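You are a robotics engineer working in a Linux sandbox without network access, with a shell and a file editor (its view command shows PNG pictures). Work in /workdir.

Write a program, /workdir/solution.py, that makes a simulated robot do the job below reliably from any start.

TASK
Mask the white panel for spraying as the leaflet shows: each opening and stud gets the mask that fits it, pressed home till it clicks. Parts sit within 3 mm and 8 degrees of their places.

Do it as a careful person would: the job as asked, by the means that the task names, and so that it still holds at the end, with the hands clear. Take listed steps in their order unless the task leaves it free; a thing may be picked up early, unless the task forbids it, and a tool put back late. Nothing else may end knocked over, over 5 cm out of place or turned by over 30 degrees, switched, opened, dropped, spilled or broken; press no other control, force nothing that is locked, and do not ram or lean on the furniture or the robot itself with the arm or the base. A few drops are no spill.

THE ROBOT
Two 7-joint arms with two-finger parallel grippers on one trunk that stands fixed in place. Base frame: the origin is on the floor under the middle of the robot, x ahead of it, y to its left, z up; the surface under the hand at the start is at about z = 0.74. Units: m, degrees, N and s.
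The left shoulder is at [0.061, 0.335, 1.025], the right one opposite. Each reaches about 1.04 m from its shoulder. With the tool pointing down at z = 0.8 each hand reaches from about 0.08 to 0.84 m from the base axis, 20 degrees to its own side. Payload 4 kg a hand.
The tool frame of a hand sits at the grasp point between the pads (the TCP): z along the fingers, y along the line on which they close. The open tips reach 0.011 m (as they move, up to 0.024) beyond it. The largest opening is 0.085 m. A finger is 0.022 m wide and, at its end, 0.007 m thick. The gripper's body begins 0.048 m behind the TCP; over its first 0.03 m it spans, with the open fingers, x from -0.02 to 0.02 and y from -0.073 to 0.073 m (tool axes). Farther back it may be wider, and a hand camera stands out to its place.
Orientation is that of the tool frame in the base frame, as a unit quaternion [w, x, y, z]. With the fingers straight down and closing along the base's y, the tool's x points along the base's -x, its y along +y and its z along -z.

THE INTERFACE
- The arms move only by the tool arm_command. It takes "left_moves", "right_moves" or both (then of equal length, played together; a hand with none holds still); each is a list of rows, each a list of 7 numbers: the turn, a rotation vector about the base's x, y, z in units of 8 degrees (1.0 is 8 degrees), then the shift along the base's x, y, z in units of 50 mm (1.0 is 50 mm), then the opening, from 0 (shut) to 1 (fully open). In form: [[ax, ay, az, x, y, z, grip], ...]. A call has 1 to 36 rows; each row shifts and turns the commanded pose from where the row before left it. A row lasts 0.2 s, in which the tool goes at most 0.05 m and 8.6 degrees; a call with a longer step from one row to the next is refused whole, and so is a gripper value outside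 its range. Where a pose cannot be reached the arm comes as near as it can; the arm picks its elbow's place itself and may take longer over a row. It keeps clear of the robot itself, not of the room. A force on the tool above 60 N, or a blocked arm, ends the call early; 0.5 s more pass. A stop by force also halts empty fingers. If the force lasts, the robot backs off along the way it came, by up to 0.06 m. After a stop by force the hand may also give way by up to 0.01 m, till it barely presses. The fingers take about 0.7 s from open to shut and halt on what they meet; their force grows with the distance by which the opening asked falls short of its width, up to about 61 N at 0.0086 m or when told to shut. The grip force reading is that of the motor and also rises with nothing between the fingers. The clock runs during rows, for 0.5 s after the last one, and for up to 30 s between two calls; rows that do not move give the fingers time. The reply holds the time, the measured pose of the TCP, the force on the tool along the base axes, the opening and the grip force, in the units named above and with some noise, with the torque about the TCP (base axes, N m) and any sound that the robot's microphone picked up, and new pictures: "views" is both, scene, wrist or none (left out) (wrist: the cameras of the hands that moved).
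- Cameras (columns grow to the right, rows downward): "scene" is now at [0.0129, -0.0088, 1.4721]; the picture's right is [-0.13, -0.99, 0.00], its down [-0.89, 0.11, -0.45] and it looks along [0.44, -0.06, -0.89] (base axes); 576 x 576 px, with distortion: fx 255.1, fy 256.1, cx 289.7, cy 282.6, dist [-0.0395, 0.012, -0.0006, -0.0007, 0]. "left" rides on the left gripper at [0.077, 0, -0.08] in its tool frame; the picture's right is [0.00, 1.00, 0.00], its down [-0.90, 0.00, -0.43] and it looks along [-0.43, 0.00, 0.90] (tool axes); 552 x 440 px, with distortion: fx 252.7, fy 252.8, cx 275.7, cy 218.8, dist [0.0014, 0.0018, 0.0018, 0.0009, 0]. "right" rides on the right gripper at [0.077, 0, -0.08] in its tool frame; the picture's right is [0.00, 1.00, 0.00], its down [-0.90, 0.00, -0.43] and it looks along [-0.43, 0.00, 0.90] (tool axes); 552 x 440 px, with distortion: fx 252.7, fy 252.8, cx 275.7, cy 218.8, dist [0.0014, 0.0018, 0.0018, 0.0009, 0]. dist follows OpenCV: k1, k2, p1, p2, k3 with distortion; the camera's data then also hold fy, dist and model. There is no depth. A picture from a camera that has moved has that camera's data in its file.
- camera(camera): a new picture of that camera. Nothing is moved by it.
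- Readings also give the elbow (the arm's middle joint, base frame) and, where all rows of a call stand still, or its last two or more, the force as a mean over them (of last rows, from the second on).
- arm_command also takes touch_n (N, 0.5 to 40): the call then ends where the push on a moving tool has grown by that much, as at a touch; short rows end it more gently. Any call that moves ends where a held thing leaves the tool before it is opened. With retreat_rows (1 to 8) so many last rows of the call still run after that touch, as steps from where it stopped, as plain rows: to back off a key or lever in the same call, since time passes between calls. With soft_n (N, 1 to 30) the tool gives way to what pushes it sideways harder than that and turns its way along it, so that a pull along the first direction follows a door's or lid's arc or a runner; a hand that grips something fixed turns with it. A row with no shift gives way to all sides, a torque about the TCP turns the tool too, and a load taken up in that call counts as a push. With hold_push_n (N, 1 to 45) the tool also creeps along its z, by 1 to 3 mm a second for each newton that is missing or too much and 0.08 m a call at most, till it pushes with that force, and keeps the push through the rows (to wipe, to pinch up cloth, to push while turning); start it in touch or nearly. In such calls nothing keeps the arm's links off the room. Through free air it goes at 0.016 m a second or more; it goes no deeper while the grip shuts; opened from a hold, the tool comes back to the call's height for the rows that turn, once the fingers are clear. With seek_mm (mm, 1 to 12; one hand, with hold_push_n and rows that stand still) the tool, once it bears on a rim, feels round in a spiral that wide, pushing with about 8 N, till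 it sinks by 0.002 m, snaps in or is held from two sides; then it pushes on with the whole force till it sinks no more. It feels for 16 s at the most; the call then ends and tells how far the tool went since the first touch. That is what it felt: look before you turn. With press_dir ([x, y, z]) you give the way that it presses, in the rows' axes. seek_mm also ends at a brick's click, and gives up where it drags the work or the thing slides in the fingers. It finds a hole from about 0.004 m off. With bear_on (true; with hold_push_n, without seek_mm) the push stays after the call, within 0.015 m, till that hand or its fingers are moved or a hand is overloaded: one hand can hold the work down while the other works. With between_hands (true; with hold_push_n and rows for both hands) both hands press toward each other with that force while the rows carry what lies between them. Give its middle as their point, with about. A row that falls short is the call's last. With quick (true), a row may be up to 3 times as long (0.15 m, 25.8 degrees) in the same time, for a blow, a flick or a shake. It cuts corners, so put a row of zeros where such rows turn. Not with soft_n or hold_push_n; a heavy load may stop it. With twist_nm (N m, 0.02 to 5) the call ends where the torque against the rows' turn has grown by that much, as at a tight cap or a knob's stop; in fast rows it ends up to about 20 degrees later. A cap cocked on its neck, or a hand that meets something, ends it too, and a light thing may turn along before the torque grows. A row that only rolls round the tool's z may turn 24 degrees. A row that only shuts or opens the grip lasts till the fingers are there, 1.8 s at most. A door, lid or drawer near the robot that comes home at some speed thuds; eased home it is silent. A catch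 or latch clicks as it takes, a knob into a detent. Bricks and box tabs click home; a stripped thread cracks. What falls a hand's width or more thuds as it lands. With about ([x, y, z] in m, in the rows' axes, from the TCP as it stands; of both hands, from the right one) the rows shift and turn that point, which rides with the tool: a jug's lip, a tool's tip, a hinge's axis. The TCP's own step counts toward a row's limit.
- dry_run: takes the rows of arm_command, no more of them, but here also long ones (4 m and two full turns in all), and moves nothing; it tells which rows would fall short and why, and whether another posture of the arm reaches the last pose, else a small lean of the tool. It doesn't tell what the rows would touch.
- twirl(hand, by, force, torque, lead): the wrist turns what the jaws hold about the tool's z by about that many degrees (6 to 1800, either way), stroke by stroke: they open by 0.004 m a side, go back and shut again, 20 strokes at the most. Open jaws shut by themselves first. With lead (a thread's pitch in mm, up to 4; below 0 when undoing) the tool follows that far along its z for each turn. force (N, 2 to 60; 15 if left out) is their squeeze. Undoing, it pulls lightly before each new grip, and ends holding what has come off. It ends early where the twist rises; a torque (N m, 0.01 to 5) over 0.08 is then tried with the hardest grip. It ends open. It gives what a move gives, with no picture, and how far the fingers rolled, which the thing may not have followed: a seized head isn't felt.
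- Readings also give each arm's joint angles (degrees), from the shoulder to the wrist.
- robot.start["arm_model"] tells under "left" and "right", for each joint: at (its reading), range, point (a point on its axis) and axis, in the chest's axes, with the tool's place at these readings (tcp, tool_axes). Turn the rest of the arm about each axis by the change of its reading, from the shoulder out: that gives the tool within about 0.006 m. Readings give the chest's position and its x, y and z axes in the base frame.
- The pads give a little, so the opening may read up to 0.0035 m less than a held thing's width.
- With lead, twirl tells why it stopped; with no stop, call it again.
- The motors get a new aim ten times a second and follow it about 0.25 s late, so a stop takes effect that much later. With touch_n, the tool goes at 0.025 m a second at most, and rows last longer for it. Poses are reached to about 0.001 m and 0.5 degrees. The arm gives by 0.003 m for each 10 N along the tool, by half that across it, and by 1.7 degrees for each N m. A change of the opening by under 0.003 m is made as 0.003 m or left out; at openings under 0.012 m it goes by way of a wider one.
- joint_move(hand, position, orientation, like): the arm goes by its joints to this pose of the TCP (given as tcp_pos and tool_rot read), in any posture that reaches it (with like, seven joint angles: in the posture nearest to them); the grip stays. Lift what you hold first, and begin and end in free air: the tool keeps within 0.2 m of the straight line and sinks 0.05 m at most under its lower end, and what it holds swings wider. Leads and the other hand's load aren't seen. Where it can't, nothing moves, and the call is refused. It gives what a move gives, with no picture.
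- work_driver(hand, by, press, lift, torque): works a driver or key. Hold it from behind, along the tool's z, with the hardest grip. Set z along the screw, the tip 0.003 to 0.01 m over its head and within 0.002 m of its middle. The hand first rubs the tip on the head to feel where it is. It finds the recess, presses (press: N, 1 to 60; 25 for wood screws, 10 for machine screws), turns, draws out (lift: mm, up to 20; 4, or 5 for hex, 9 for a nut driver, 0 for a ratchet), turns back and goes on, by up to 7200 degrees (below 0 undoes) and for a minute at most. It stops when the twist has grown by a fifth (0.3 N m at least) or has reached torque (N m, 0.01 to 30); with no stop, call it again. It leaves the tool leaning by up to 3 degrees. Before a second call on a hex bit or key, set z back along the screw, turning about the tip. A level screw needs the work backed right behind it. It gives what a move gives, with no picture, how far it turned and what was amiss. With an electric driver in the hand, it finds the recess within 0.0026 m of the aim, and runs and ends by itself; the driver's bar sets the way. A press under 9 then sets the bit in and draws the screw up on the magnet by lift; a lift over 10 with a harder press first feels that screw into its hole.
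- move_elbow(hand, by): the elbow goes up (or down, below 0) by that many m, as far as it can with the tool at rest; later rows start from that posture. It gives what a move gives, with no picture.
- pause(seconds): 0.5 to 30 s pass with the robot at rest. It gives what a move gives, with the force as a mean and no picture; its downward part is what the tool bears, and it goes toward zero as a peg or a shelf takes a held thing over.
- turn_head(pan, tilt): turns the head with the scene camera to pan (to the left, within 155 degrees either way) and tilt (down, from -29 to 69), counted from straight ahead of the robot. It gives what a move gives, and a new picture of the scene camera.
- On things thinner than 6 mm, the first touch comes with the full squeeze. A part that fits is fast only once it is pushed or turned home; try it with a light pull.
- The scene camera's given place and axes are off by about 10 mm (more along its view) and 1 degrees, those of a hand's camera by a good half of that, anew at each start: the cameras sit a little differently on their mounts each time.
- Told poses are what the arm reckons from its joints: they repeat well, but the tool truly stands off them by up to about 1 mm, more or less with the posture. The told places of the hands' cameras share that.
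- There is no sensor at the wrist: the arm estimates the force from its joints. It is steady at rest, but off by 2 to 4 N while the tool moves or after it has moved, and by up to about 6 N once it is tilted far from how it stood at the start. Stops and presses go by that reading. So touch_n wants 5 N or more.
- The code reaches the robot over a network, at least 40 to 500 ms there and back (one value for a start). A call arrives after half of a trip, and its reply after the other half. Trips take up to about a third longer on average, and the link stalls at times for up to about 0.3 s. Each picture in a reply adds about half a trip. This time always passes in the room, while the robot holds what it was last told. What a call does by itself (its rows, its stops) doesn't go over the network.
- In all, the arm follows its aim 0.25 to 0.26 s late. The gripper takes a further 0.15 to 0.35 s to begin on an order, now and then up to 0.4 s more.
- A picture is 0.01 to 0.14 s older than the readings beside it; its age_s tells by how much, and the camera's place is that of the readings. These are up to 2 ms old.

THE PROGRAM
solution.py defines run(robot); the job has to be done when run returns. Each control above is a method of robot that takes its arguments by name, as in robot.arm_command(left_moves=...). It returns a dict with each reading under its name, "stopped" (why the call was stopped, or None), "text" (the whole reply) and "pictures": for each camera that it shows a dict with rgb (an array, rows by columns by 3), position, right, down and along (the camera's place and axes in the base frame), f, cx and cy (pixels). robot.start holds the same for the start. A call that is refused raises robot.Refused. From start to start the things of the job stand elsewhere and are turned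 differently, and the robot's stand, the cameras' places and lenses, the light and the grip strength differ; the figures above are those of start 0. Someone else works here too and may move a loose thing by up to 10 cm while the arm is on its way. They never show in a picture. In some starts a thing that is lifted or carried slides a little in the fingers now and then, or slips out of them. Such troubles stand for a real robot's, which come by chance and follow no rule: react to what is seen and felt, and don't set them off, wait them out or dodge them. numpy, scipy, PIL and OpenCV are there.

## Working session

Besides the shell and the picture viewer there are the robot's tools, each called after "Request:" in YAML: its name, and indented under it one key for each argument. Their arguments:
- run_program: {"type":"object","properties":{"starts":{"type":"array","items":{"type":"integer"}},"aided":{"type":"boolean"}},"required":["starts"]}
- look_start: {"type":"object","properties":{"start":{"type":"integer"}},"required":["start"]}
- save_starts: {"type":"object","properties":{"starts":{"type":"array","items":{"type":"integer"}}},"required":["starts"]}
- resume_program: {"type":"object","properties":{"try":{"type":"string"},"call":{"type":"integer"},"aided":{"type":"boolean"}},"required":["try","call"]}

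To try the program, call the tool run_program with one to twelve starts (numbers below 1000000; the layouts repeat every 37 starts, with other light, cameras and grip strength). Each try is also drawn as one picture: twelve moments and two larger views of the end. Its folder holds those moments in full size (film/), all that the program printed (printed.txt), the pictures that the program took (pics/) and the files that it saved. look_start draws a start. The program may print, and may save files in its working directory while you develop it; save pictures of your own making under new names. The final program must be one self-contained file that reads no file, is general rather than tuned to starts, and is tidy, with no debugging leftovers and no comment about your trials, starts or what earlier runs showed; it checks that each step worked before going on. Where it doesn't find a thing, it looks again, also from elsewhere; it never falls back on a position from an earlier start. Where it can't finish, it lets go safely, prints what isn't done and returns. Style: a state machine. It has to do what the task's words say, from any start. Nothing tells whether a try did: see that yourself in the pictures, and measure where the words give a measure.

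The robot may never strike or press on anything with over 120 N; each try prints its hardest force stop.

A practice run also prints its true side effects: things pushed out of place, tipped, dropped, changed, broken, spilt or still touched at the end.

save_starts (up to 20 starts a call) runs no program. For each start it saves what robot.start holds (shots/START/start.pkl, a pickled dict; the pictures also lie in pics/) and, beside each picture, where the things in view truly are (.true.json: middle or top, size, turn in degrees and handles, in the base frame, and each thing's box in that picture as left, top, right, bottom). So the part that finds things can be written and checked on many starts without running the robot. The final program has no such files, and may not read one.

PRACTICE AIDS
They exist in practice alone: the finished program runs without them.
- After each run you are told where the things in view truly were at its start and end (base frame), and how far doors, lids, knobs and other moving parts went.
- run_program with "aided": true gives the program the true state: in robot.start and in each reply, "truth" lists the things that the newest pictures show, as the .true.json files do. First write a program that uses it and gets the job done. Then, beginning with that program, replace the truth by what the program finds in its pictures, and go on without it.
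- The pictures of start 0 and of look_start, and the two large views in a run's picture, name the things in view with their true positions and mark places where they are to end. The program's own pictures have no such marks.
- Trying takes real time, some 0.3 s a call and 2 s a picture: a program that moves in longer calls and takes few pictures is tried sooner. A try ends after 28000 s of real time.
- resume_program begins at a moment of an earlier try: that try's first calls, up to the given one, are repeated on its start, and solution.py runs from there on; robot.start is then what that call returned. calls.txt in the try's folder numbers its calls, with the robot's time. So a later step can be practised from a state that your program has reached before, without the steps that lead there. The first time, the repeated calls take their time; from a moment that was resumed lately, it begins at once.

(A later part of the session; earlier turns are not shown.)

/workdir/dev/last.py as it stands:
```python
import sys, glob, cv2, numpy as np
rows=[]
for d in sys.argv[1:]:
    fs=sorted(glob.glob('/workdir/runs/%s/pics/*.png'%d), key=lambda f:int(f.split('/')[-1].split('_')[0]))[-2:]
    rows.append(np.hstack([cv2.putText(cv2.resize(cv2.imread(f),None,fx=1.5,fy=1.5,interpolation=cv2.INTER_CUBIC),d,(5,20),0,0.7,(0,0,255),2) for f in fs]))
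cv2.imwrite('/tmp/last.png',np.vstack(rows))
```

```bash
cd /workdir && cat src/i_plan.py
```

```text
# ---------------------------------------------------------------- planning: grips, seatings, meetings, viewpoints

STANDOFF = 65 * MM
HOVER = 42 * MM
STEEPEST_SEATING = 36
ACROSS_THE_CHEST = 0.38
MEETING_COST, SETTING_DOWN_COST = 1.0, 8.0
# The gap between a pad and the mask, the gap between a finger and other things (both in mm), and their cost.
MARGINS = ((4, 3, 0), (2.5, 2, 0.8), (1.5, 1, 2.5))

Pick = namedtuple('Pick', 'cost hand mask grip tool opening')
Seating = namedtuple('Seating', 'cost index place')
Meeting = namedtuple('Meeting', 'cost place grip tool')


class Grip:
    """A way to hold a mask: the tool's pose in the mask's frame, the width held, and the width to be passed.

    With sink, the tool goes that much deeper than this pose, into a pocket.
    """

    def __init__(self, tool, width, passage, cost, sink=0.0):
        self.tool, self.width, self.passage, self.cost, self.sink = tool, width, passage, cost, sink


def extremes(local, margin):
    """The outermost points between the pads, grown by a margin; points are given from the middle of the tips."""
    between = (abs(local[..., 0]) < PAD_HALF_WIDTH + margin) & (local[..., 2] < margin)
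    return np.where(between, local[..., 1], 1).min(-1), np.where(between, local[..., 1], -1).max(-1)


def axial_grip(kind, R, level, offset, depth, cost):
    """The grip in which a level of the mask's axis lies offset from the pads' middle and depth behind their tips."""
    local = (kind.outline - Z * level * MM) @ R + np.array([offset, 0, -depth]) * MM
    width, passage = (2 * extremes(local, margin)[1] for margin in (0, 3 * MM))
    return Grip(pose(R, Z * level * MM - R @ (offset * MM, 0, tip_depth(width) - depth * MM)), width, passage, cost)


@lru_cache(None)
def handle_grips(kind):
    """Grips from above the handle, with which a mask can be pressed home."""
    grips = []
    for twist, pitch, lowest in itertools.product(kind.twists, range(-30, 31, 10), (6.5, 9, 11.5, 14)):
        depth = (18 - lowest - 11 * abs(np.sin(np.radians(pitch)))) / np.cos(np.radians(pitch))
        cost = (pitch / 22) ** 2 + ((lowest - (10 if kind is CAP else 6.5)) / 7) ** 2 + twist / 200
        if depth > 0:
            grips.append(axial_grip(kind, turn(Z, twist) @ turn(Y, pitch) @ FINGERS_DOWN, 18, 0, depth, cost))
    return grips


@lru_cache(None)
def foot_grips(kind):
    """Grips across the flange, or a cap's open end, that leave the handle to the other hand."""
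    grips = []
    for twist, pitch, (depth, cost) in itertools.product(kind.twists, range(-180, 180, 10),
                                                         ((7.5, 0), (4.5, 0.2), (2.8, 1.2))):
        R = turn(Z, twist) @ turn(Y, pitch) @ FINGERS_DOWN
        if abs(pitch) >= 60:
            offset = 6.5 * np.sign(pitch) * (abs(pitch) < 170)
            grips.append(axial_grip(kind, R, 3.5 if kind is CAP else 1.5, offset, depth, cost))
    return grips


def pinches(mask):
    """Grips from above at any angle to the mask.

    The good ones meet it at two opposite spots well inside the pads; with the others the closing fingers turn it.
    """
    kind, grips = mask.kind, []
    tips = level_grid(np.arange(-10, 11, 2.5) * MM, [0], 0) + Z * np.arange(-10, 6, 1.5)[:, None] * MM
    tips = tips.reshape(-1, 3)
    around_middle = (abs(tips[:, 0]) < 6 * MM) & (tips[:, 2] > 1.5 * MM)
    for yaw, pitch, roll in itertools.product(range(0, 180, 10), range(-36, 37, 12), (0, -10, 10)):
        R = mask.pose[:3, :3].T @ turn(Z, yaw) @ FINGERS_DOWN @ turn(Y, pitch) @ turn(X, roll)
        local = (kind.outline - kind.middle) @ R - tips[:, None]
        (low, high), (outer_low, outer_high), passed = (extremes(local, margin * MM) for margin in (-1.5, 1.5, 3))
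        inside_pads = (low - outer_low < MM) & (outer_high - high < MM) & (high - low > 8 * MM)
        for i in np.nonzero(inside_pads | around_middle)[0]:
            width, centre = high[i] - low[i], (high[i] + low[i]) / 2
            cost = 5 + abs(tips[i, 0]) / (4 * MM) + width / 0.01 if around_middle[i] else np.inf
            if inside_pads[i]:
                inside = local[i, (abs(local[i, :, 0]) < PAD_HALF_WIDTH) & (local[i, :, 2] < 0)]
                a, b = (inside[abs(inside[:, 1] - side[i]) < 0.6 * MM][:, ::2] for side in (low, high))
                skew = np.linalg.norm(a[:, None] - b, axis=-1).min() / width
                if skew < 0.36:
                    bite = min(-a[:, 1].min(), -b[:, 1].min())
                    depth = min(-inside[half * (inside[:, 1] - centre) >= 0, 2].min() for half in (1, -1))
                    cost = 7 * skew + 2 * max(0, 1 - bite / (4 * MM)) + 8 * max(0, 1 - depth / (8 * MM))
                    cost += abs(tips[i, 0]) / (12 * MM) + width / 0.04
            if np.isfinite(cost):
                passage = 2 * max(passed[1][i] - centre, centre - passed[0][i])
                tool = pose(R, kind.middle + R @ (tips[i] + (0, centre, -tip_depth(width))))
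                grips += [Grip(tool @ pose(turn(Z, half)), width, passage, cost) for half in (0, 180)]
    return grips


def scoops(mask, bench):
    """Grips from flange to top on a mask that lies sunk in the trough.

    Near one of its ends only one finger fits in. The hand is then rolled, so that this one backs the handle or
    levers it up by the nose, while the other comes along the rim.
    """
    width, sink, rim = mask.kind.top, 12 * MM, np.append(TROUGH.mean(0)[:2], TROUGH[1, 2])
    x, y, z = carry(inverse(bench.foot) @ mask.pose, Z * width / 2) - rim
    if z > 0 or not bench.in_trough(mask.middle):
        return []
    roll, y = (14 * np.sign(y), y) if abs(y) > 4.5 * MM else (0, y / 2)
    tips = pose(turn(X, roll) @ FINGERS_DOWN, rim + (x / 4, y, -4.5 * MM))
    tool = inverse(mask.pose) @ bench.foot @ backed(tips, tip_depth(width) + sink)
    return [Grip(tool @ pose(turn(Z, half)), width, width + 2 * MM, 2, sink) for half in (0, 180)]


def sighting_pose(target, direction, distance, side, aim=6):
    """The tool pose whose camera sees the target from a direction, with the camera on one side of the hand."""
    R = axes(-unit(direction), side) @ turn(Y, aim)
    return pose(R, target + distance * unit(direction) - R @ CAMERA_SEAT)


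def first_good(options, good):
    """The cheapest of the options that passes a costly test; each begins with its cost."""
    finite = sorted((option for option in options if np.isfinite(option[0])), key=lambda option: option[0])
    return next(filter(good, finite), None)


def clears(relief, T, opening, margin, backs=(0,)):
    """Whether a hand keeps margin mm from the relief, at T and drawn back from there by so many mm."""
    fingers, body = hand_skin(opening)
    return all(relief.room(carry(backed(T, back * MM), fingers), margin) > 1.2 * MM
               and relief.room(carry(backed(T, back * MM), body), margin + 4) > 3 * MM for back in backs)


class Planner:
    """Chooses poses for one kind of mask, with the bench as it stands."""

    def __init__(self, rig, kind):
        self.rig, self.bench, self.kind = rig, rig.bench, kind
        self.seatings, self.sequels = {}, {}

    def seating(self, hand, held):
        """The best free place for a mask that sits at this pose in the hand."""
        tool = inverse(held)
        fingers = carry(tool, hand_skin(0.012)[0])
        if angle(tool[:3, 2], -Z) > STEEPEST_SEATING or not 3.5 * MM < fingers[:, 2].min() < 18 * MM:
            return None
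        width = np.ptp(carry(held, self.kind.pieces[-1])[:, 1])
        options = []
        for index, roll in itertools.product(self.bench.free_places(self.kind), self.kind.rolls):
            place = self.bench.place(self.kind, index) @ roll
            T = place @ tool
            awkward = angle(T[:3, 0] * (1, 1, 0), turn(Z, 35 * hand.side) @ -X) / 120
            options.append(Seating(hand.strain(T) + hand.strain(shifted(T, 0.055 * Z)) + awkward, index, place))
        return first_good(options, lambda way: clears(self.bench.relief(), way.place @ tool, width + RELEASE, 2))

    def seating_with(self, hand, grip):
        if (hand, grip) not in self.seatings:
            self.seatings[hand, grip] = self.seating(hand, inverse(grip.tool))
        return self.seatings[hand, grip]

    @staticmethod
    def fit_together(relative, width, grip, least=2.2 * MM):
        """Whether a taker at this pose in the giver's frame can come, and the giver can go, without their touching."""
        wide = grip.passage + RELEASE
        for giver_back, giver_opening, taker_back, taker_opening in (
                (0, width, 0, grip.width), (0, width, 0, wide), (0, width + RELEASE, 0, grip.width),
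                (0, width, 0.02, wide), (0.015, width + RELEASE, 0, grip.width)):
            T, boxes = shifted(backed(relative, taker_back), Z * giver_back), hand_boxes(giver_opening)
            fingers, body = hand_skin(taker_opening)
            if box_distance(carry(T, fingers), boxes) < least or box_distance(carry(T, body), boxes) < 3 * least:
                return False
        return True

    def meeting(self, giver, held, width):
        """Where the other hand best takes a mask over by its handle."""
        kind, taker = self.kind, self.rig.other(giver)
        if angle(held[:3, 2], -Z) < 55 or abs(held[1, 2]) > 0.3:
            return None
        options = [(grip.cost + self.seating_with(taker, grip).cost, grip, roll @ grip.tool)
                   for grip in handle_grips(kind) if self.seating_with(taker, grip)
                   for roll in kind.rolls[::6 if kind.round else 1]]
        best = None
        for cost, grip, tool in sorted(options, key=lambda option: option[0]):
            if best and best.cost < cost + 0.3:
                break
            if self.fit_together(held @ tool, width, grip):
                found = self.meeting_place(giver, inverse(held), tool)
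                if found and (best is None or cost + found[0] < best.cost):
                    best = Meeting(cost + found[0], found[1], grip, tool)
        return best

    def meeting_place(self, giver, giving, taking):
        """A pose for the mask, low over the bench, at which both hands can hold it."""
        taker = self.rig.other(giver)
        between = unit(giving[:3, 2] - taking[:3, 2])
        down = giving[:3, 2] + taking[:3, 2] - 0.05 * giving[:3, 0]
        own = axes(between, down)
        options = []
        for yaw, lean, height in itertools.product((0, -25, 25), (0, -25, 25), (0.1, 0.14, 0.19)):
            R = turn(Z, yaw) @ turn(Y, lean) @ axes(-giver.side * Y, -Z) @ own.T
            place = pose(R, self.bench.point(-0.1, 0, height))
            strain = giver.strain(place @ giving) + taker.strain(place @ taking)
            options.append((strain + (abs(yaw) + abs(lean)) / 100 + (height - 0.1) * 8, place))
        skin = np.vstack(hand_skin(0.04))[::3]

        def clear(option):
            return all(self.bench.headroom(carry(option[1] @ T, skin)) > 0
                       and np.isfinite(hand.strain(backed(option[1] @ T, STANDOFF)))
                       for hand, T in ((giver, giving), (taker, taking)))

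        return first_good(options, clear)

    def sequel(self, hand, grip):
        """The cost of getting a mask to its place once it is held like this."""
        if (hand, grip) not in self.sequels:
            if grip in handle_grips(self.kind):
                way, extra = self.seating_with(hand, grip), 0
            else:
                way, extra = self.meeting(hand, inverse(grip.tool), grip.width), MEETING_COST
            self.sequels[hand, grip] = way.cost + extra if way else SETTING_DOWN_COST
        return self.sequels[hand, grip]

    def opening_for(self, mask, grip, tool):
        """The widest opening with which the fingers fit in around a mask, after its cost."""
        relief = self.bench.relief([mask])
        swept = level_grid(np.linspace(-9, 9, 5) * MM, np.linspace(-0.5, 0.5, 9) * grip.width, tip_depth(grip.width))
        if relief.room(carry(tool, swept), 0) > 0 and clears(relief, tool, grip.width, 0):
            for beside, margin, cost in MARGINS:
                opening = grip.passage + 2 * beside * MM
                if opening <= FULL_OPENING and clears(relief, tool, opening, margin, (0, 12, 30, 65)):
                    return cost, opening
        return np.inf, None

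    def pick(self, masks, failures, only_to_move=False):
        """The cheapest way to take up one of the masks, for its place or only to move it elsewhere."""
        best = Pick(SETTING_DOWN_COST + 12 * only_to_move, *[None] * 5)
        for mask in masks:
            for cost, hand, grip, tool in self.reachable(mask, failures, only_to_move):
                if cost >= best.cost:
                    break
                if cost + self.sequels.get((hand, grip), 0) < best.cost:
                    tightness, opening = self.opening_for(mask, grip, tool)
                    cost += tightness
                    if cost < best.cost:
                        cost += hand.strain(tool) + hand.strain(backed(tool, STANDOFF))
                    if cost < best.cost and not only_to_move:
                        cost += self.sequel(hand, grip)
                    if cost < best.cost:
                        best = Pick(cost, hand, mask, grip, tool, opening)
        return best if best.hand else None

    def reachable(self, mask, failures, only_to_move):
        """Grips on a mask that are worth a closer look, the cheapest first; those like failed ones cost more."""
        kind = mask.kind
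        if only_to_move:
            grips, frames = pinches(mask) + scoops(mask, self.bench), mask.pose[None]
        else:
            grips = handle_grips(kind) + foot_grips(kind)
            frames = kind.squared(mask.pose, np.cross(Z, mask.axis)) @ np.array(kind.rolls)
        tools = frames[:, None] @ np.array([grip.tool for grip in grips]).reshape(-1, 4, 4)
        leans = np.degrees(np.arccos(np.clip(-tools[..., 2, 2], -1, 1)))
        costs = np.array([grip.cost for grip in grips]) + (leans / 30) ** 2 + 3 * abs(tools[..., 2, 1])
        corners = np.array([finger_corners(grip.passage + 3 * MM) for grip in grips]).reshape(-1, 16, 3)
        corners = corners @ tools[..., :3, :3].swapaxes(-1, -2) + tools[..., None, :3, 3]
        free = (leans < 47) & (corners[..., 2] > self.bench.relief([mask]).at(corners)).all(-1)
        options = []
        for hand in self.rig.hands:
            stretch = np.linalg.norm(tools[..., :3, 3] - WRIST_TO_TCP * tools[..., :3, 2] - hand.shoulder, axis=-1)
            total = costs + max(0, -hand.side * mask.middle[1] - 0.05) / 0.08
            for failed in failures:
                if failed.hand is hand and norm(failed.mask.middle - mask.middle) < 0.02:
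                    total = total + 2 * (np.einsum('...ij,ij', tools[..., :3, :3], failed.tool[:3, :3]) > 2.85)
            within = free & (stretch < LONGEST_REACH) & (hand.side * mask.middle[1] > -0.22)
            options += [(total[i, j], hand, grips[j], tools[i, j]) for i, j in np.argwhere(within)]
        return sorted(options, key=lambda option: option[0])

    def backdrop(self, eye, target):
        """How much things of the mask's own colour stand behind it, as seen from the eye."""
        half = (self.kind.boxes[..., :2].max() + 4 * MM) / norm(target - eye)
        return sum(max(0, 1 - np.radians(angle(thing.middle - eye, target - eye))
                       / (half + thing.kind.radius / norm(thing.middle - eye)))
                   for thing in self.bench.things() if thing.kind.colour == self.kind.colour)

    def watching_pose(self, seater, tool, target, earlier):
        """Where the other hand's camera sees a mask that hovers at the target, unlike from the earlier eyes."""
        hand = self.rig.other(seater)
        options = []
        stands = itertools.product(range(-15, 121, 15), (22, 30, 38, 48), (0.17, 0.21, 0.26))
        for azimuth, elevation, distance in stands:
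            direction = turn(Z, -azimuth * hand.side) @ turn(Y, elevation) @ -X
            askew = abs(min(angle(direction * (1, 1, 0), sign * tool[:3, 1]) for sign in (1, -1)) - 25)
            askew += 4 * max(0, askew - 25) * (self.kind is not CAP or direction @ tool[:3, 0] > 0)
            cost = abs(elevation - 26) / 15 + (distance - 0.17) / 0.06 + askew / 40
            cost += 5 * self.backdrop(target + distance * direction, target)
            cost += 3 * sum(angle(direction, eye - target) < 20 for eye in earlier)
            for roll in (0, -45, 45, -90, 90):
                T = sighting_pose(target, direction, distance, turn(direction, roll) @ Z)
                across = max(0, -hand.side * hand.stretch(T)[1] - ACROSS_THE_CHEST) / 0.05
                options.append((cost + abs(roll) / 150 + across + hand.strain(T), T, direction))
        skin, boxes = hand.skin(), hand_boxes(seater.opening)

        def good(option):
            _, T, direction = option
            return (self.bench.headroom(carry(T, skin)) > 0
                    and all(self.rig.apart(hand, T, seater, shifted(tool, -Z * drop)) > 0.035 for drop in (0, 0.05))
                    and np.isinf(first_hit(carry(inverse(tool), target), (direction @ tool[:3, :3])[None], boxes)[0]))

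        best = first_good(options, good)


def survey_pose(bench, hand, target, eye, yaw):
    """The easiest pose from which a hand's camera looks at the target about as from the eye."""
    back, skin = unit((hand.shoulder - target) * (1, 1, 0)), hand.skin()
    options = []
    for pull, twist, aim in itertools.product((0, 0.04, 0.08, 0.12, 0.17, 0.23), (0, 15, -15, 30, -30), (6, 17, -6)):
        side = turn(Z, (yaw + twist) * hand.side) @ -X
        T = sighting_pose(target, eye + pull * back - target, norm(eye - target), side, aim)
        options.append((hand.strain(T) + pull / 0.05 + abs(twist) / 30 + abs(aim - 6) / 19, T))
    best = first_good(options, lambda option: bench.headroom(carry(option[1], skin)) > 0)
    return best[1] if best else hand.park


def resting_place(bench, hand):
    """The tool pose for putting the held mask on a bare spot of the table that both hands reach."""
    relief, held = bench.relief(), hand.load.pose
    spots = carry(bench.foot, level_grid(np.arange(-0.16, -0.1, 0.01), np.arange(-0.2, 0.21, 0.01), 0))
    spots = spots.reshape(-1, 3)
    crowding = sum(relief.at(spots, widen) > TABLE_Z + MM for widen in (22, 30, 40))
    costs = 2 * crowding + np.linalg.norm(spots - bench.point(-0.125, 0), axis=1) * 4 + abs(spots[:, 1]) * 4
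    fingers, outline = hand_skin(hand.opening)[0], carry(held, hand.load.kind.outline)
    options = []
    for pitch, yaw in itertools.product(range(-45, 46, 5), range(0, 360, 30)):
        R = turn(Z, yaw) @ FINGERS_DOWN @ turn(Y, pitch)
        axis = R @ held[:3, 2]
        lowest = (outline @ R[2]).min()
        fall = max(0, lowest - (fingers @ R[2]).min() + 1.5 * MM)
        unsteady = angle(axis, Z) / 20 if hand.load.kind.stands_firmly else 4 * abs(axis[2])
        cost = unsteady + abs(pitch) / 60 + fall / (3 * MM) + 0.5 * abs(axis[1])
        for i in np.argsort(costs)[:12:3]:
            T = pose(R, spots[i] - (R @ hand.load.middle) * (1, 1, 0) + Z * (fall - lowest))
            options.append((cost + costs[i] + hand.strain(T), T))
    best = first_good(options, lambda option: clears(relief, shifted(option[1], MM * Z), hand.opening + RELEASE, 3))


def pressing_pose(rig, mask, index):
    """A hand, and the pose in which its shut finger tips bear on the top of a mask that is home."""
    top, relief = carry(rig.bench.place(mask.kind, index), Z * mask.kind.top), rig.bench.relief([mask])
    options = []
    for hand, yaw, pitch in itertools.product(rig.hands, range(0, 360, 15), range(-30, 31, 10)):
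        R = turn(Z, yaw) @ FINGERS_DOWN @ turn(Y, pitch)
        T = pose(R, top - R @ (np.sign(pitch) * PAD_HALF_WIDTH, 0, tip_depth(0)))
        options.append((hand.strain(T) + hand.strain(shifted(T, 30 * MM * Z)) + (pitch / 15) ** 2, hand, T))
    best = first_good(options, lambda option: clears(relief, shifted(option[2], 2 * MM * Z), 0, 2))
    if best is None:
        raise Setback('the %s is out of reach' % mask.kind.name)
    return best[1:]
```

```bash
cd /workdir && python dev/last.py 058_start408 058_start440; ls runs/058_start408 runs/058_start440; cat runs/058_start408/printed.txt; echo ----; cat runs/058_start440/printed.txt | cut -c1-200 | uniq -c
```

```text
runs/058_start408:
calls.txt
film
film.png
pics
printed.txt
solution.py

runs/058_start440:
calls.txt
film
film.png
pics
printed.txt
solution.py
pick: the fingers missed the slot mask
----
      1 hand over: stopped in row 19 (left hand): the held thing left the tool; the commanded pose is now the measured one
     21 choose: no room for the fingers round the small plug
      1 not done: 1 x small plug
```

View /tmp/last.png

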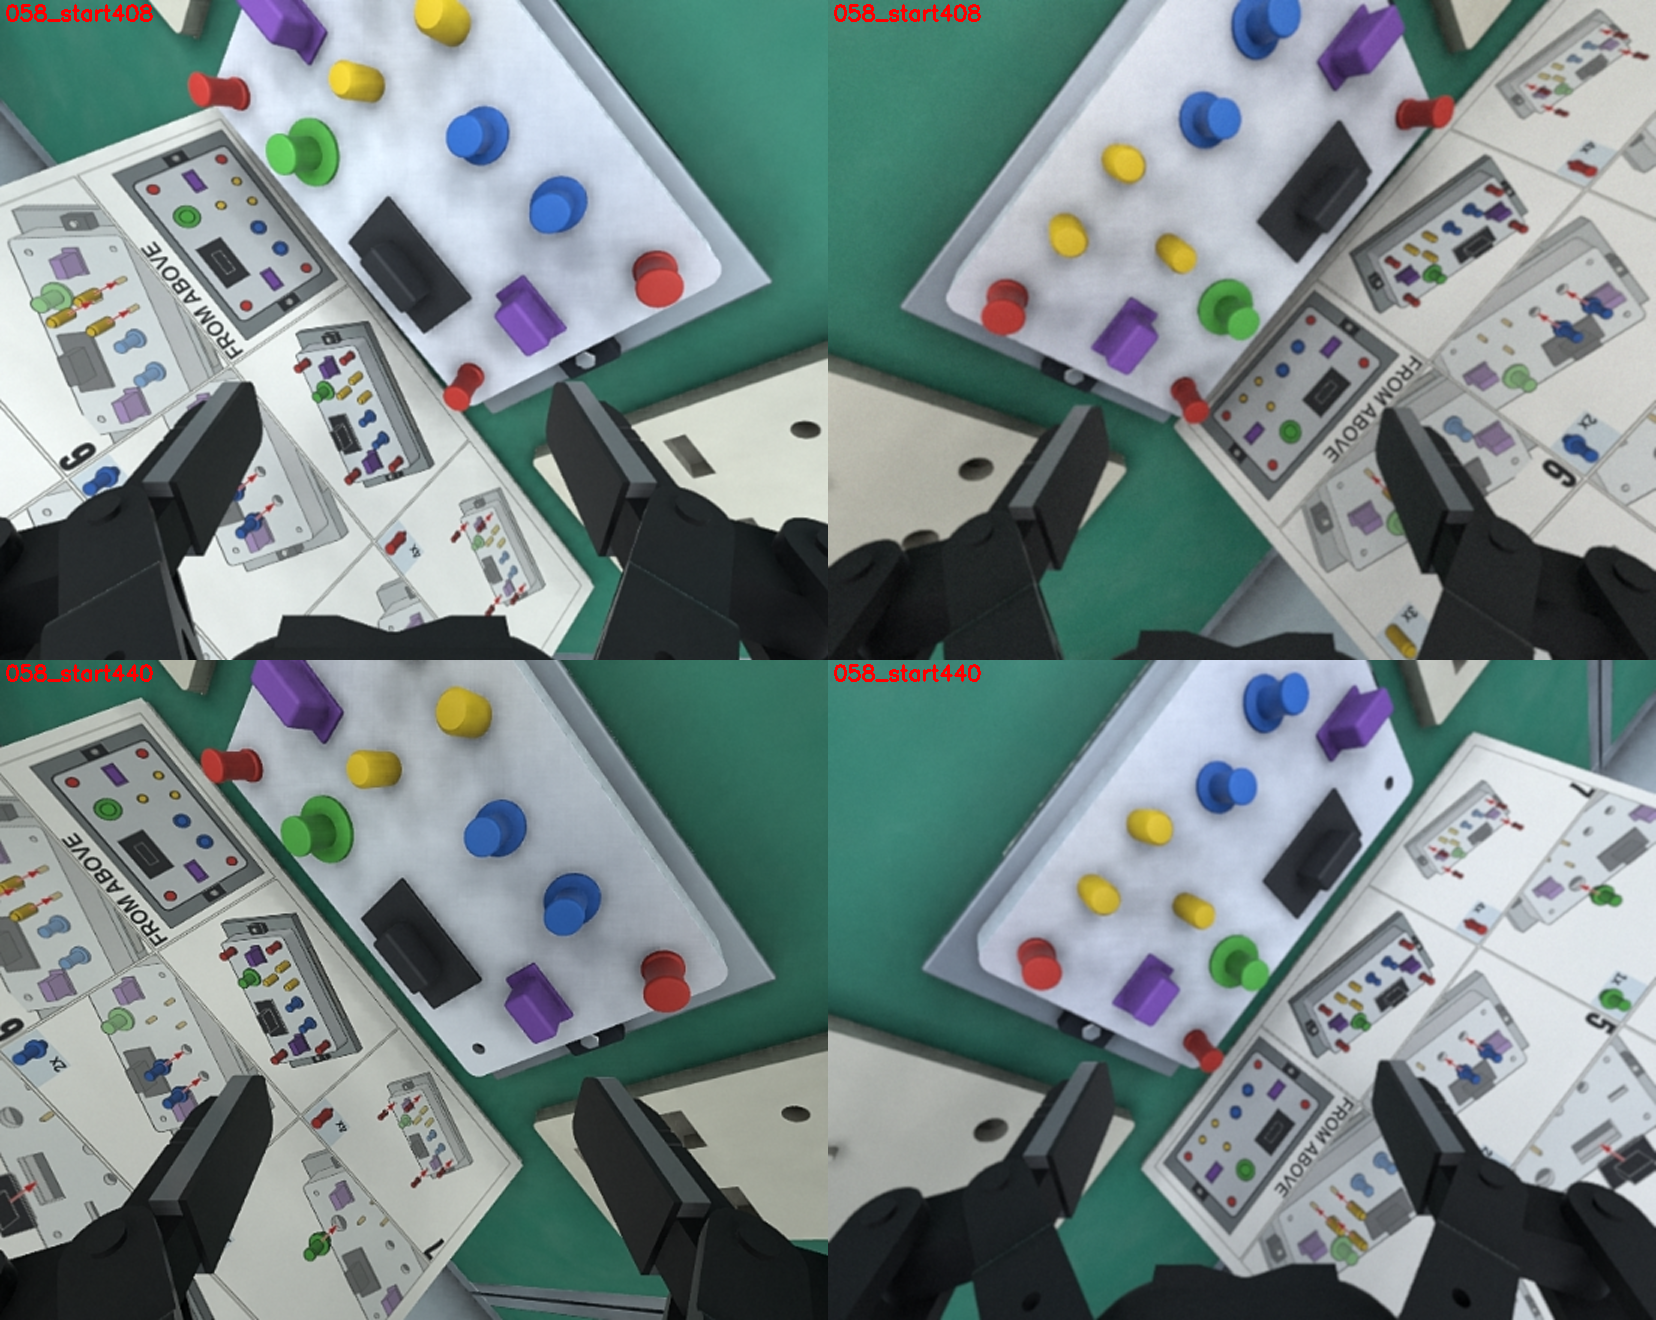

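```bash
cd /workdir && cat src/j_job.py
```

```text
# ---------------------------------------------------------------- the job

# Looks at the bench: the target (x, y) and the eye (x, y, z) from the panel's foot, and the hand's yaw.
# They are given for the left hand and mirrored for the right one.
OVERVIEW = ((-0.05, 0.17), (-0.21, 0.17, 0.39), 5)
OVER_PANEL = ((0.024, -0.013), (-0.07, 0.04, 0.21), 45)
ROUND_TRIP = (((-0.1, 0.17), (-0.14, 0.2, 0.31), 10), ((0.14, 0.27), (0, 0.27, 0.36), 20),
              ((0.02, 0.18), (0.03, 0.28, 0.31), 90), ((-0.04, 0.15), (0.03, 0.2, 0.31), 160), OVER_PANEL)
CLOSER_LOOKS = (((-0.1, 0.38), (-0.15, 0.33, 0.26), 30), ((0.17, 0.37), (0.07, 0.36, 0.28), 60),
                ((0.09, 0.07), (0.08, 0.17, 0.25), 90), ((0.09, 0.03), (0.04, 0.06, 0.25), 30),
                ((-0.13, 0.05), (-0.17, 0.09, 0.22), 20))
PATIENCE = 20


class State(Enum):
    LOCATE = auto()
    SURVEY = auto()
    CHOOSE = auto()
    PICK = auto()
    DISPATCH = auto()
    HAND_OVER = auto()
    SEAT = auto()
    PRESS = auto()
    SET_DOWN = auto()
    RECOVER = auto()
    INSPECT = auto()
    GIVE_UP = auto()
    FINISH = auto()
    DONE = auto()


class Job:
    """The state machine. Each state is a method that returns the next state."""

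    def __init__(self, robot):
        self.bench = Bench()
        self.rig = Rig(robot, self.bench)
        self.troubles = (Setback, robot.Refused, ValueError, cv2.error)
        self.planner = self.chosen = self.unpressed = None
        self.only_to_move = self.calibrated = False
        self.failures, self.watched_from = [], []
        self.detours = self.tries_in_hand = self.vain_presses = 0

    def run(self):
        state = State.LOCATE
        while state is not State.DONE:
            try:
                state = getattr(self, state.name.lower())()
            except self.troubles as trouble:
                print('%s: %s' % (state.name.lower().replace('_', ' '), trouble))
                self.detours += 1
                state = {State.GIVE_UP: State.FINISH, State.FINISH: State.DONE}.get(state, State.RECOVER)
            if self.detours > PATIENCE and state not in (State.FINISH, State.DONE):
                state = State.GIVE_UP
        for kind in KINDS:
            if self.bench.free_places(kind):
                print('not done: %d x %s' % (len(self.bench.free_places(kind)), kind.name))

    @property
    def carrier(self):
        return next((hand for hand in self.rig.hands if hand.load is not None), None)

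    @property
    def next_kind(self):
        return next((kind for kind in KINDS if self.bench.free_places(kind)), None)

    # -- looking

    def tour(self, stations):
        """Views from the stations by both hands, in turn over the panel, and from a little aside after a setback."""
        rig, bench, views = self.rig, self.bench, []
        aside = 0.02 * min(self.detours, 1) * turn(Z, 137 * self.detours) @ X
        for (tx, ty), (x, y, z), yaw in stations:
            for lookers in [rig.hands] if y > 0.15 else [[hand] for hand in rig.hands]:
                goals = {hand: hand.park for hand in rig.hands}
                for hand in lookers:
                    hand.grip = FULL_OPENING
                    eye = bench.point(x, y * hand.side, z) + aside
                    goals[hand] = survey_pose(bench, hand, bench.point(tx, ty * hand.side), eye, yaw)
                rig.travel(goals)
                views += [rig.look(hand) for hand in lookers]
        return views

    def take_stock(self, views):
        """Finds the loose masks in the views; if any are missing, it takes closer looks round the bench."""
        bench = self.bench
        for stations in ((), CLOSER_LOOKS):
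            views = views + self.tour(stations)
            for view in views:
                bench.register(view)
                view.doubt = 0.8 * MM
            bench.set_up(bench.panel, bench.find_leaflet(views))
            bench.seated = {key: mask for key, mask in bench.seated.items() if self.in_place(views, mask)}
            bench.find_masks(views)
            if len(bench.loose) == sum(len(bench.free_places(kind)) for kind in KINDS):
                break

    def locate(self):
        """Finds the panel, calibrates the cameras on it, and takes stock of the masks."""
        rig, bench = self.rig, self.bench
        x, y = ((0.6, 0.17), (0.7, 0.3), (0.5, 0.3))[self.detours % 3]
        for hand in rig.hands:
            hand.grip = FULL_OPENING
        rig.travel({hand: sighting_pose(np.array([x, y * hand.side, TABLE_Z]), (-0.42, 0, 1), 0.42,
                                        turn(Z, 5 * hand.side) @ -X) for hand in rig.hands})
        views = [rig.look(hand) for hand in rig.hands]
        score, panel = max(map(spot_panel, views), key=lambda found: found[0])
        if score < 0.55:
            raise Setback('the panel is not in sight')
        bench.set_up(panel)
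        views += self.tour(ROUND_TRIP)
        panel, useful = calibrate(views, panel, rig.hands)
        if any(sum(view.hand is hand for view in useful) < 2 for hand in rig.hands):
            raise Setback('too few pictures show the panel')
        balance(useful, panel)
        bench.set_up(panel)
        self.calibrated = True
        self.take_stock(views)
        return State.CHOOSE

    def survey(self):
        self.take_stock(self.tour((OVERVIEW,) + ROUND_TRIP))
        return State.CHOOSE

    def measure_load(self, hand, views, sideways):
        """Finds how the mask sits between the fingers; returns its pose as the views show it, and the sightings.

        It may have slid or swung on the pads, but along the closing line it is good to sideways.
        """
        load, kind = hand.load, as_held(hand.load, hand.opening)
        guess = Mask(kind, hand.pose @ load.pose)
        sightings = self.bench.sightings(views, kind, guess.middle, kind.radius + 12 * MM)
        pivot = pose(p=Z * (tip_depth(hand.opening) - 6 * MM))
        best, enough = Mask(kind, guess.pose, 0), len(sightings) >= (2 if self.tries_in_hand < 3 else 1)
        swings = ((0, 0, 8), (0, 6, 8), (20, 0, 8), (-20, 0, 8), (40, 3, 8), (-40, 3, 8))
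        for pitch, slide, doubt in ((0, 0, 2),) + swings:
            if enough and best.score < (0.9 if (pitch, slide) == (0, 0) else 0.78):
                start = hand.pose @ pivot @ pose(turn(Y, pitch), Z * slide * MM) @ inverse(pivot) @ load.pose
                weights = spread(hand.pose[:3, :3], (5 * MM, sideways, 5 * MM), (1, doubt, 1))
                fit = align(kind, start, sightings, None, weights)
                if fit.score > best.score + 0.015 + angle(fit.axis, guess.axis) / 500:
                    best = fit
        if best.score < 0.6:
            raise Setback("the %s doesn't show between the fingers" % kind.name)
        load.pose = kind.squared(inverse(hand.pose) @ best.pose, Y)
        return Mask(kind, hand.pose @ load.pose, best.score), sightings

    def in_place(self, views, mask):
        """Whether the views show a mask where it is thought to sit."""
        sightings = self.bench.sightings(views, mask.kind, mask.middle, mask.kind.radius + 8 * MM, mask)
        if not sightings:
            return False
        seen = align(mask.kind, mask.pose, sightings, None, spread(np.eye(3), (MM, MM, 4 * MM), 2))
        offset = (seen.pose - mask.pose)[:3, 3]
        return seen.score > 0.5 and norm(offset[:2]) < 3 * MM and offset[2] < 3 * MM

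    # -- getting a mask

    def choose(self):
        """Decides which mask comes next and how to take it up."""
        kind, bench = self.next_kind, self.bench
        if kind is None:
            return State.INSPECT
        masks = [mask for mask in bench.loose if mask.kind is kind]
        if not masks:
            raise Setback('no %s in sight' % kind.name)
        for mask, index in itertools.product(masks, bench.free_places(kind)):
            offset = mask.middle - carry(bench.place(kind, index), kind.middle)
            if norm(offset[:2]) < 4 * MM and offset[2] < 9 * MM and abs(mask.axis[2]) > 0.98 and self.vain_presses < 2:
                self.unpressed = (mask, index)
                return State.PRESS
        neighbours = [other for other in bench.loose
                      if any(0 < norm(other.middle - mask.middle) < 0.06 for mask in masks)]
        self.planner = Planner(self.rig, kind)
        for candidates, self.only_to_move in ((masks, False), (masks, True), (neighbours, True)):
            self.chosen = self.planner.pick(candidates, self.failures, self.only_to_move)
            if self.chosen:
                return State.PICK
        raise Setback('no room for the fingers round the %s' % kind.name)

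    def look_closely(self, hand, mask):
        """Finds a lying mask anew with the hand that stands over it; returns the view, and the mask as it was."""
        bench, kind, before = self.bench, mask.kind, Mask(mask.kind, mask.pose)
        view = self.rig.look(hand)
        bench.register(view)
        view.doubt = 0.2 * MM
        sightings = bench.sightings([view], kind, mask.middle, kind.radius + 12 * MM, mask)
        tilt = 0.1 if mask.flat else 3
        seen = sightings and align(kind, mask.pose, sightings, bench.floor, spread(np.eye(3), 4 * MM, (tilt, tilt, 15)))
        if not seen or seen.score < 0.7:
            raise Setback('the %s is not where it was' % kind.name)
        mask.pose = seen.pose
        mask.hollow += hollowness(mask, sightings) if kind is CAP else 0
        return view, before

    def pick(self):
        """Checks from close by that the mask lies where it did, takes it and lifts it."""
        rig, bench = self.rig, self.bench
        _, hand, mask, grip, tool, opening = self.chosen
        kind, idle = mask.kind, rig.other(hand)
        self.failures.append(self.chosen)
        hand.grip = opening
        rig.travel({hand: backed(tool, STANDOFF), idle: idle.park})
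        view, before = self.look_closely(hand, mask)
        shift, tools = mask.middle - before.middle, [mask.pose @ inverse(before.pose) @ tool]
        if gap(mask.pose, before.pose)[1] < 4:
            tools.append(shifted(tool, shift))
        options = [(*self.planner.opening_for(mask, grip, T), T) for T in tools]
        tightness, opening, tool = min(options, key=lambda option: option[0])
        wrong_end = mask.hollow < 0
        if wrong_end:
            mask.turn_over()
        if wrong_end and not self.only_to_move or norm(shift) > 6 * MM or np.isinf(tightness + hand.strain(tool)):
            self.failures.pop()
            self.detours += 1
            return State.CHOOSE
        as_told = view.told @ hand.mount_error @ inverse(view.camera)
        hand.grip = opening
        rig.feel_in(hand, backed(as_told @ tool, -grip.sink))
        rig.set_grip(hand, grip.width - 2 * MM if grip.sink else carrying_grip(kind))
        least = 0 if self.only_to_move else grip.width - 10 * MM
        if not hand.grips_something() or not least <= hand.opening < grip.passage + 3 * MM:
            rig.set_grip(hand, opening)
            raise Setback('the fingers missed the %s' % kind.name)
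        if self.only_to_move and kind is not CAP and not grip.sink:
            # The full squeeze can shoot a mask out of a shallow pinch.
            rig.set_grip(hand, hand.opening - 3 * MM)
        bench.loose.remove(mask)
        mask.pose = kind.squared(inverse(hand.pose) @ as_told @ mask.pose, Y)
        hand.load, self.watched_from, self.tries_in_hand, self.vain_presses = mask, [], 0, 0
        if not rig.glide(hand, shifted(hand.pose, 25 * MM * Z), 8 * MM) or not hand.grips_something():
            raise Setback('the %s slipped as it was lifted' % kind.name)
        self.failures.pop()
        return State.DISPATCH

    def dispatch(self):
        """Sends the held mask to its place, to the other hand, or to a better spot on the table."""
        hand = self.carrier
        self.tries_in_hand += 1
        if not self.only_to_move and self.tries_in_hand <= 4:
            if self.planner.seating(hand, hand.load.pose):
                return State.SEAT
            if self.planner.meeting(hand, hand.load.pose, hand.opening):
                return State.HAND_OVER
        return State.SET_DOWN

    def hand_over(self):
        """The other hand takes the mask by its handle."""
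        rig, giver = self.rig, self.carrier
        taker, mask, kind = rig.other(giver), giver.load, giver.load.kind
        meeting = self.planner.meeting(giver, mask.pose, giver.opening)
        taker.grip = meeting.grip.passage + RELEASE
        rig.travel({giver: meeting.place @ inverse(mask.pose), taker: backed(meeting.place @ meeting.tool, STANDOFF)})
        views = [rig.look(giver), rig.look(taker)]
        views[0].doubt, views[1].doubt = 0.6 * MM, 1.8 * MM
        seen, sightings = self.measure_load(giver, views, 0.1 * MM)
        views[0].doubt, views[1].doubt = 1.5 * MM, 0.2 * MM
        seen = align(seen.kind, seen.pose, sightings, None, spread(np.eye(3), 2 * MM, 0.1), (2, 1, 0.5))
        goal = seen.pose @ meeting.tool
        shift, degrees = gap(backed(goal, STANDOFF), taker.pose)
        if (shift > 0.025 or degrees > 15 or np.isinf(taker.strain(goal))
                or not self.planner.fit_together(mask.pose @ meeting.tool, giver.opening, meeting.grip, 1.2 * MM)):
            return State.DISPATCH
        rig.feel_in(taker, goal)
        rig.set_grip(taker, carrying_grip(kind))
        misfit = abs(taker.opening + MM - meeting.grip.width)
        if not taker.grips_something() or misfit > (5 if kind is CAP else 3.5) * MM:
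            rig.let_go(taker, -STANDOFF * taker.pose[:3, 2])
            raise Setback('the second hand missed the %s' % kind.name)
        mask.pose = kind.squared(inverse(taker.pose) @ seen.pose, Y)
        taker.load, self.tries_in_hand = mask, 0
        rig.let_go(giver, -STANDOFF * giver.pose[:3, 2])
        if not taker.grips_something():
            raise Setback('the %s slipped between the hands' % kind.name)
        return State.DISPATCH

    def set_down(self):
        """Puts the held mask on a bare spot, from where it can be taken up in a better way.

        An oblong mask can topple in many ways, so the bench is looked over again.
        """
        rig, hand = self.rig, self.carrier
        mask, idle = hand.load, rig.other(hand)
        self.detours += 1
        tool = resting_place(self.bench, hand)
        if tool is None:
            raise Setback('no bare spot for the %s' % mask.kind.name)
        rig.travel({hand: shifted(tool, 20 * MM * Z), idle: idle.park})
        rig.glide(hand, tool, 4 * MM, touch_n=6)
        held = hand.pose @ mask.pose
        R = mask.kind.laid_flat(held[:3, :3])
        lying = pose(R, carry(held, mask.kind.middle) - R @ mask.kind.middle)
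        rig.let_go(hand, 40 * MM * Z)
        mask.pose, mask.flat = shifted(lying, -Z * resting(mask.kind, lying, self.bench.floor)[0]), True
        self.bench.loose.append(mask)
        return State.CHOOSE if mask.kind.round else State.SURVEY

    # -- putting it in

    def seat(self):
        """Lines the mask up over its place by both cameras and presses it home."""
        rig, bench, hand = self.rig, self.bench, self.carrier
        watcher, mask, kind = rig.other(hand), hand.load, hand.load.kind
        _, index, place = self.planner.seating(hand, mask.pose)
        hover = shifted(place, Z * (HOVER - kind.foot))
        hand.grip, watcher.grip = carrying_grip(kind), FULL_OPENING
        tool = hover @ inverse(mask.pose)
        watching = self.planner.watching_pose(hand, tool, hover[:3, 3], self.watched_from)
        if watching is None:
            raise Setback('no place from which to watch')
        rig.travel({hand: tool, watcher: watching})
        views = [rig.look(hand), rig.look(watcher)]
        self.watched_from.append(views[1].eye)
        for view in views:
            view.doubt = (0.3 if bench.register(view, [Mask(kind, hover)]) > 25 else 1.2) * MM
        seen, _ = self.measure_load(hand, views, MM)
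        if norm(seen.pose[:3, 3] - hover[:3, 3]) > 6 * MM or angle(seen.axis, Z) > 8:
            self.watched_from.pop()
            return State.DISPATCH
        home = place @ inverse(mask.pose)
        depth = STUD.top if kind is CAP else -kind.foot
        rig.settle(hand, shifted(home, Z * (depth + 18 * MM)))
        rig.settle(hand, shifted(home, Z * (depth + 2.5 * MM)))
        clicked, entered = rig.press_down(hand, home, depth - 3.5 * MM, dab=kind is CAP)
        if not hand.grips_something():
            raise Setback('the %s slipped at its place' % kind.name)
        if not entered:
            rig.glide(hand, shifted(hand.pose, 20 * MM * Z), 8 * MM)
            if kind is CAP:
                mask.hollow = min(mask.hollow, 1.5) - 1
                if mask.hollow < 0:
                    mask.turn_over()
            raise Setback("the %s didn't go in" % kind.name)
        rig.let_go(hand, 45 * MM * Z)
        mask.pose = shifted(place, Z * 2.5 * MM * (not clicked))
        view = rig.look(watcher)
        view.local, view.doubt = views[1].local, 0.3 * MM
        if not self.in_place([view], mask):
            raise Setback("the %s doesn't show at its place" % kind.name)
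        if clicked:
            bench.seated[kind, index] = mask
            self.failures, self.detours, self.vain_presses = [], 0, 0
        else:
            bench.loose.append(mask)
        return State.CHOOSE

    def press(self):
        """Presses a mask that stands in its place home with the shut fingers; one that is home already won't click."""
        rig, bench = self.rig, self.bench
        mask, index = self.unpressed
        hand, home = pressing_pose(rig, mask, index)
        idle = rig.other(hand)
        hand.grip = 0
        rig.travel({hand: shifted(home, 30 * MM * Z), idle: idle.park})
        rig.settle(hand, shifted(home, 12 * MM * Z))
        clicked, _ = rig.press_down(hand, home, np.inf)
        is_home = clicked or -0.7 * MM < hand.pose[2, 3] - home[2, 3] < 1.2 * MM
        rig.glide(hand, shifted(hand.pose, 30 * MM * Z))
        self.vain_presses = 0 if is_home else self.vain_presses + 1
        if not is_home:
            raise Setback("the %s doesn't click home" % mask.kind.name)
        bench.loose.remove(mask)
        mask.pose = bench.place(mask.kind, index)
        bench.seated[mask.kind, index] = mask
        return State.CHOOSE

    # -- mishaps and the end

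    def recover(self):
        """Gets the hands clear, then goes on with what is still held, or looks again."""
        rig = self.rig
        rig.play({hand: [] for hand in rig.hands})
        for hand in rig.hands:
            if not hand.grips_something():
                hand.load = None
        rig.part()
        rig.travel({hand: shifted(hand.pose, Z * max(0, -self.bench.headroom(carry(hand.pose, hand.skin()))))
                    for hand in rig.hands})
        return State.DISPATCH if self.carrier else State.SURVEY if self.calibrated else State.LOCATE

    def inspect(self):
        """Looks the panel over, from more sides if in doubt; a mask that isn't at its place is dealt with again."""
        views = []
        for stations in ([OVER_PANEL], ROUND_TRIP):
            for view in self.tour(stations):
                self.bench.register(view)
                view.doubt = 0.5 * MM
                views.append(view)
            if all(self.in_place(views, mask) for mask in self.bench.seated.values()):
                return State.FINISH
        raise Setback('a mask is not at its place')

    def give_up(self):
        if self.carrier:
            self.set_down()
        return State.FINISH

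    def finish(self):
        if self.carrier:
            hand = self.carrier
            self.rig.glide(hand, pose(hand.pose[:3, :3], self.bench.point(-0.15, 0.1 * hand.side, 0.15)))
            self.rig.glide(hand, shifted(hand.pose, -0.15 * Z), 5 * MM, touch_n=6)
            self.rig.let_go(hand, 0.1 * Z)
        self.rig.travel({hand: hand.park for hand in self.rig.hands})
        return State.DONE


def run(robot):
    Job(robot).run()
```

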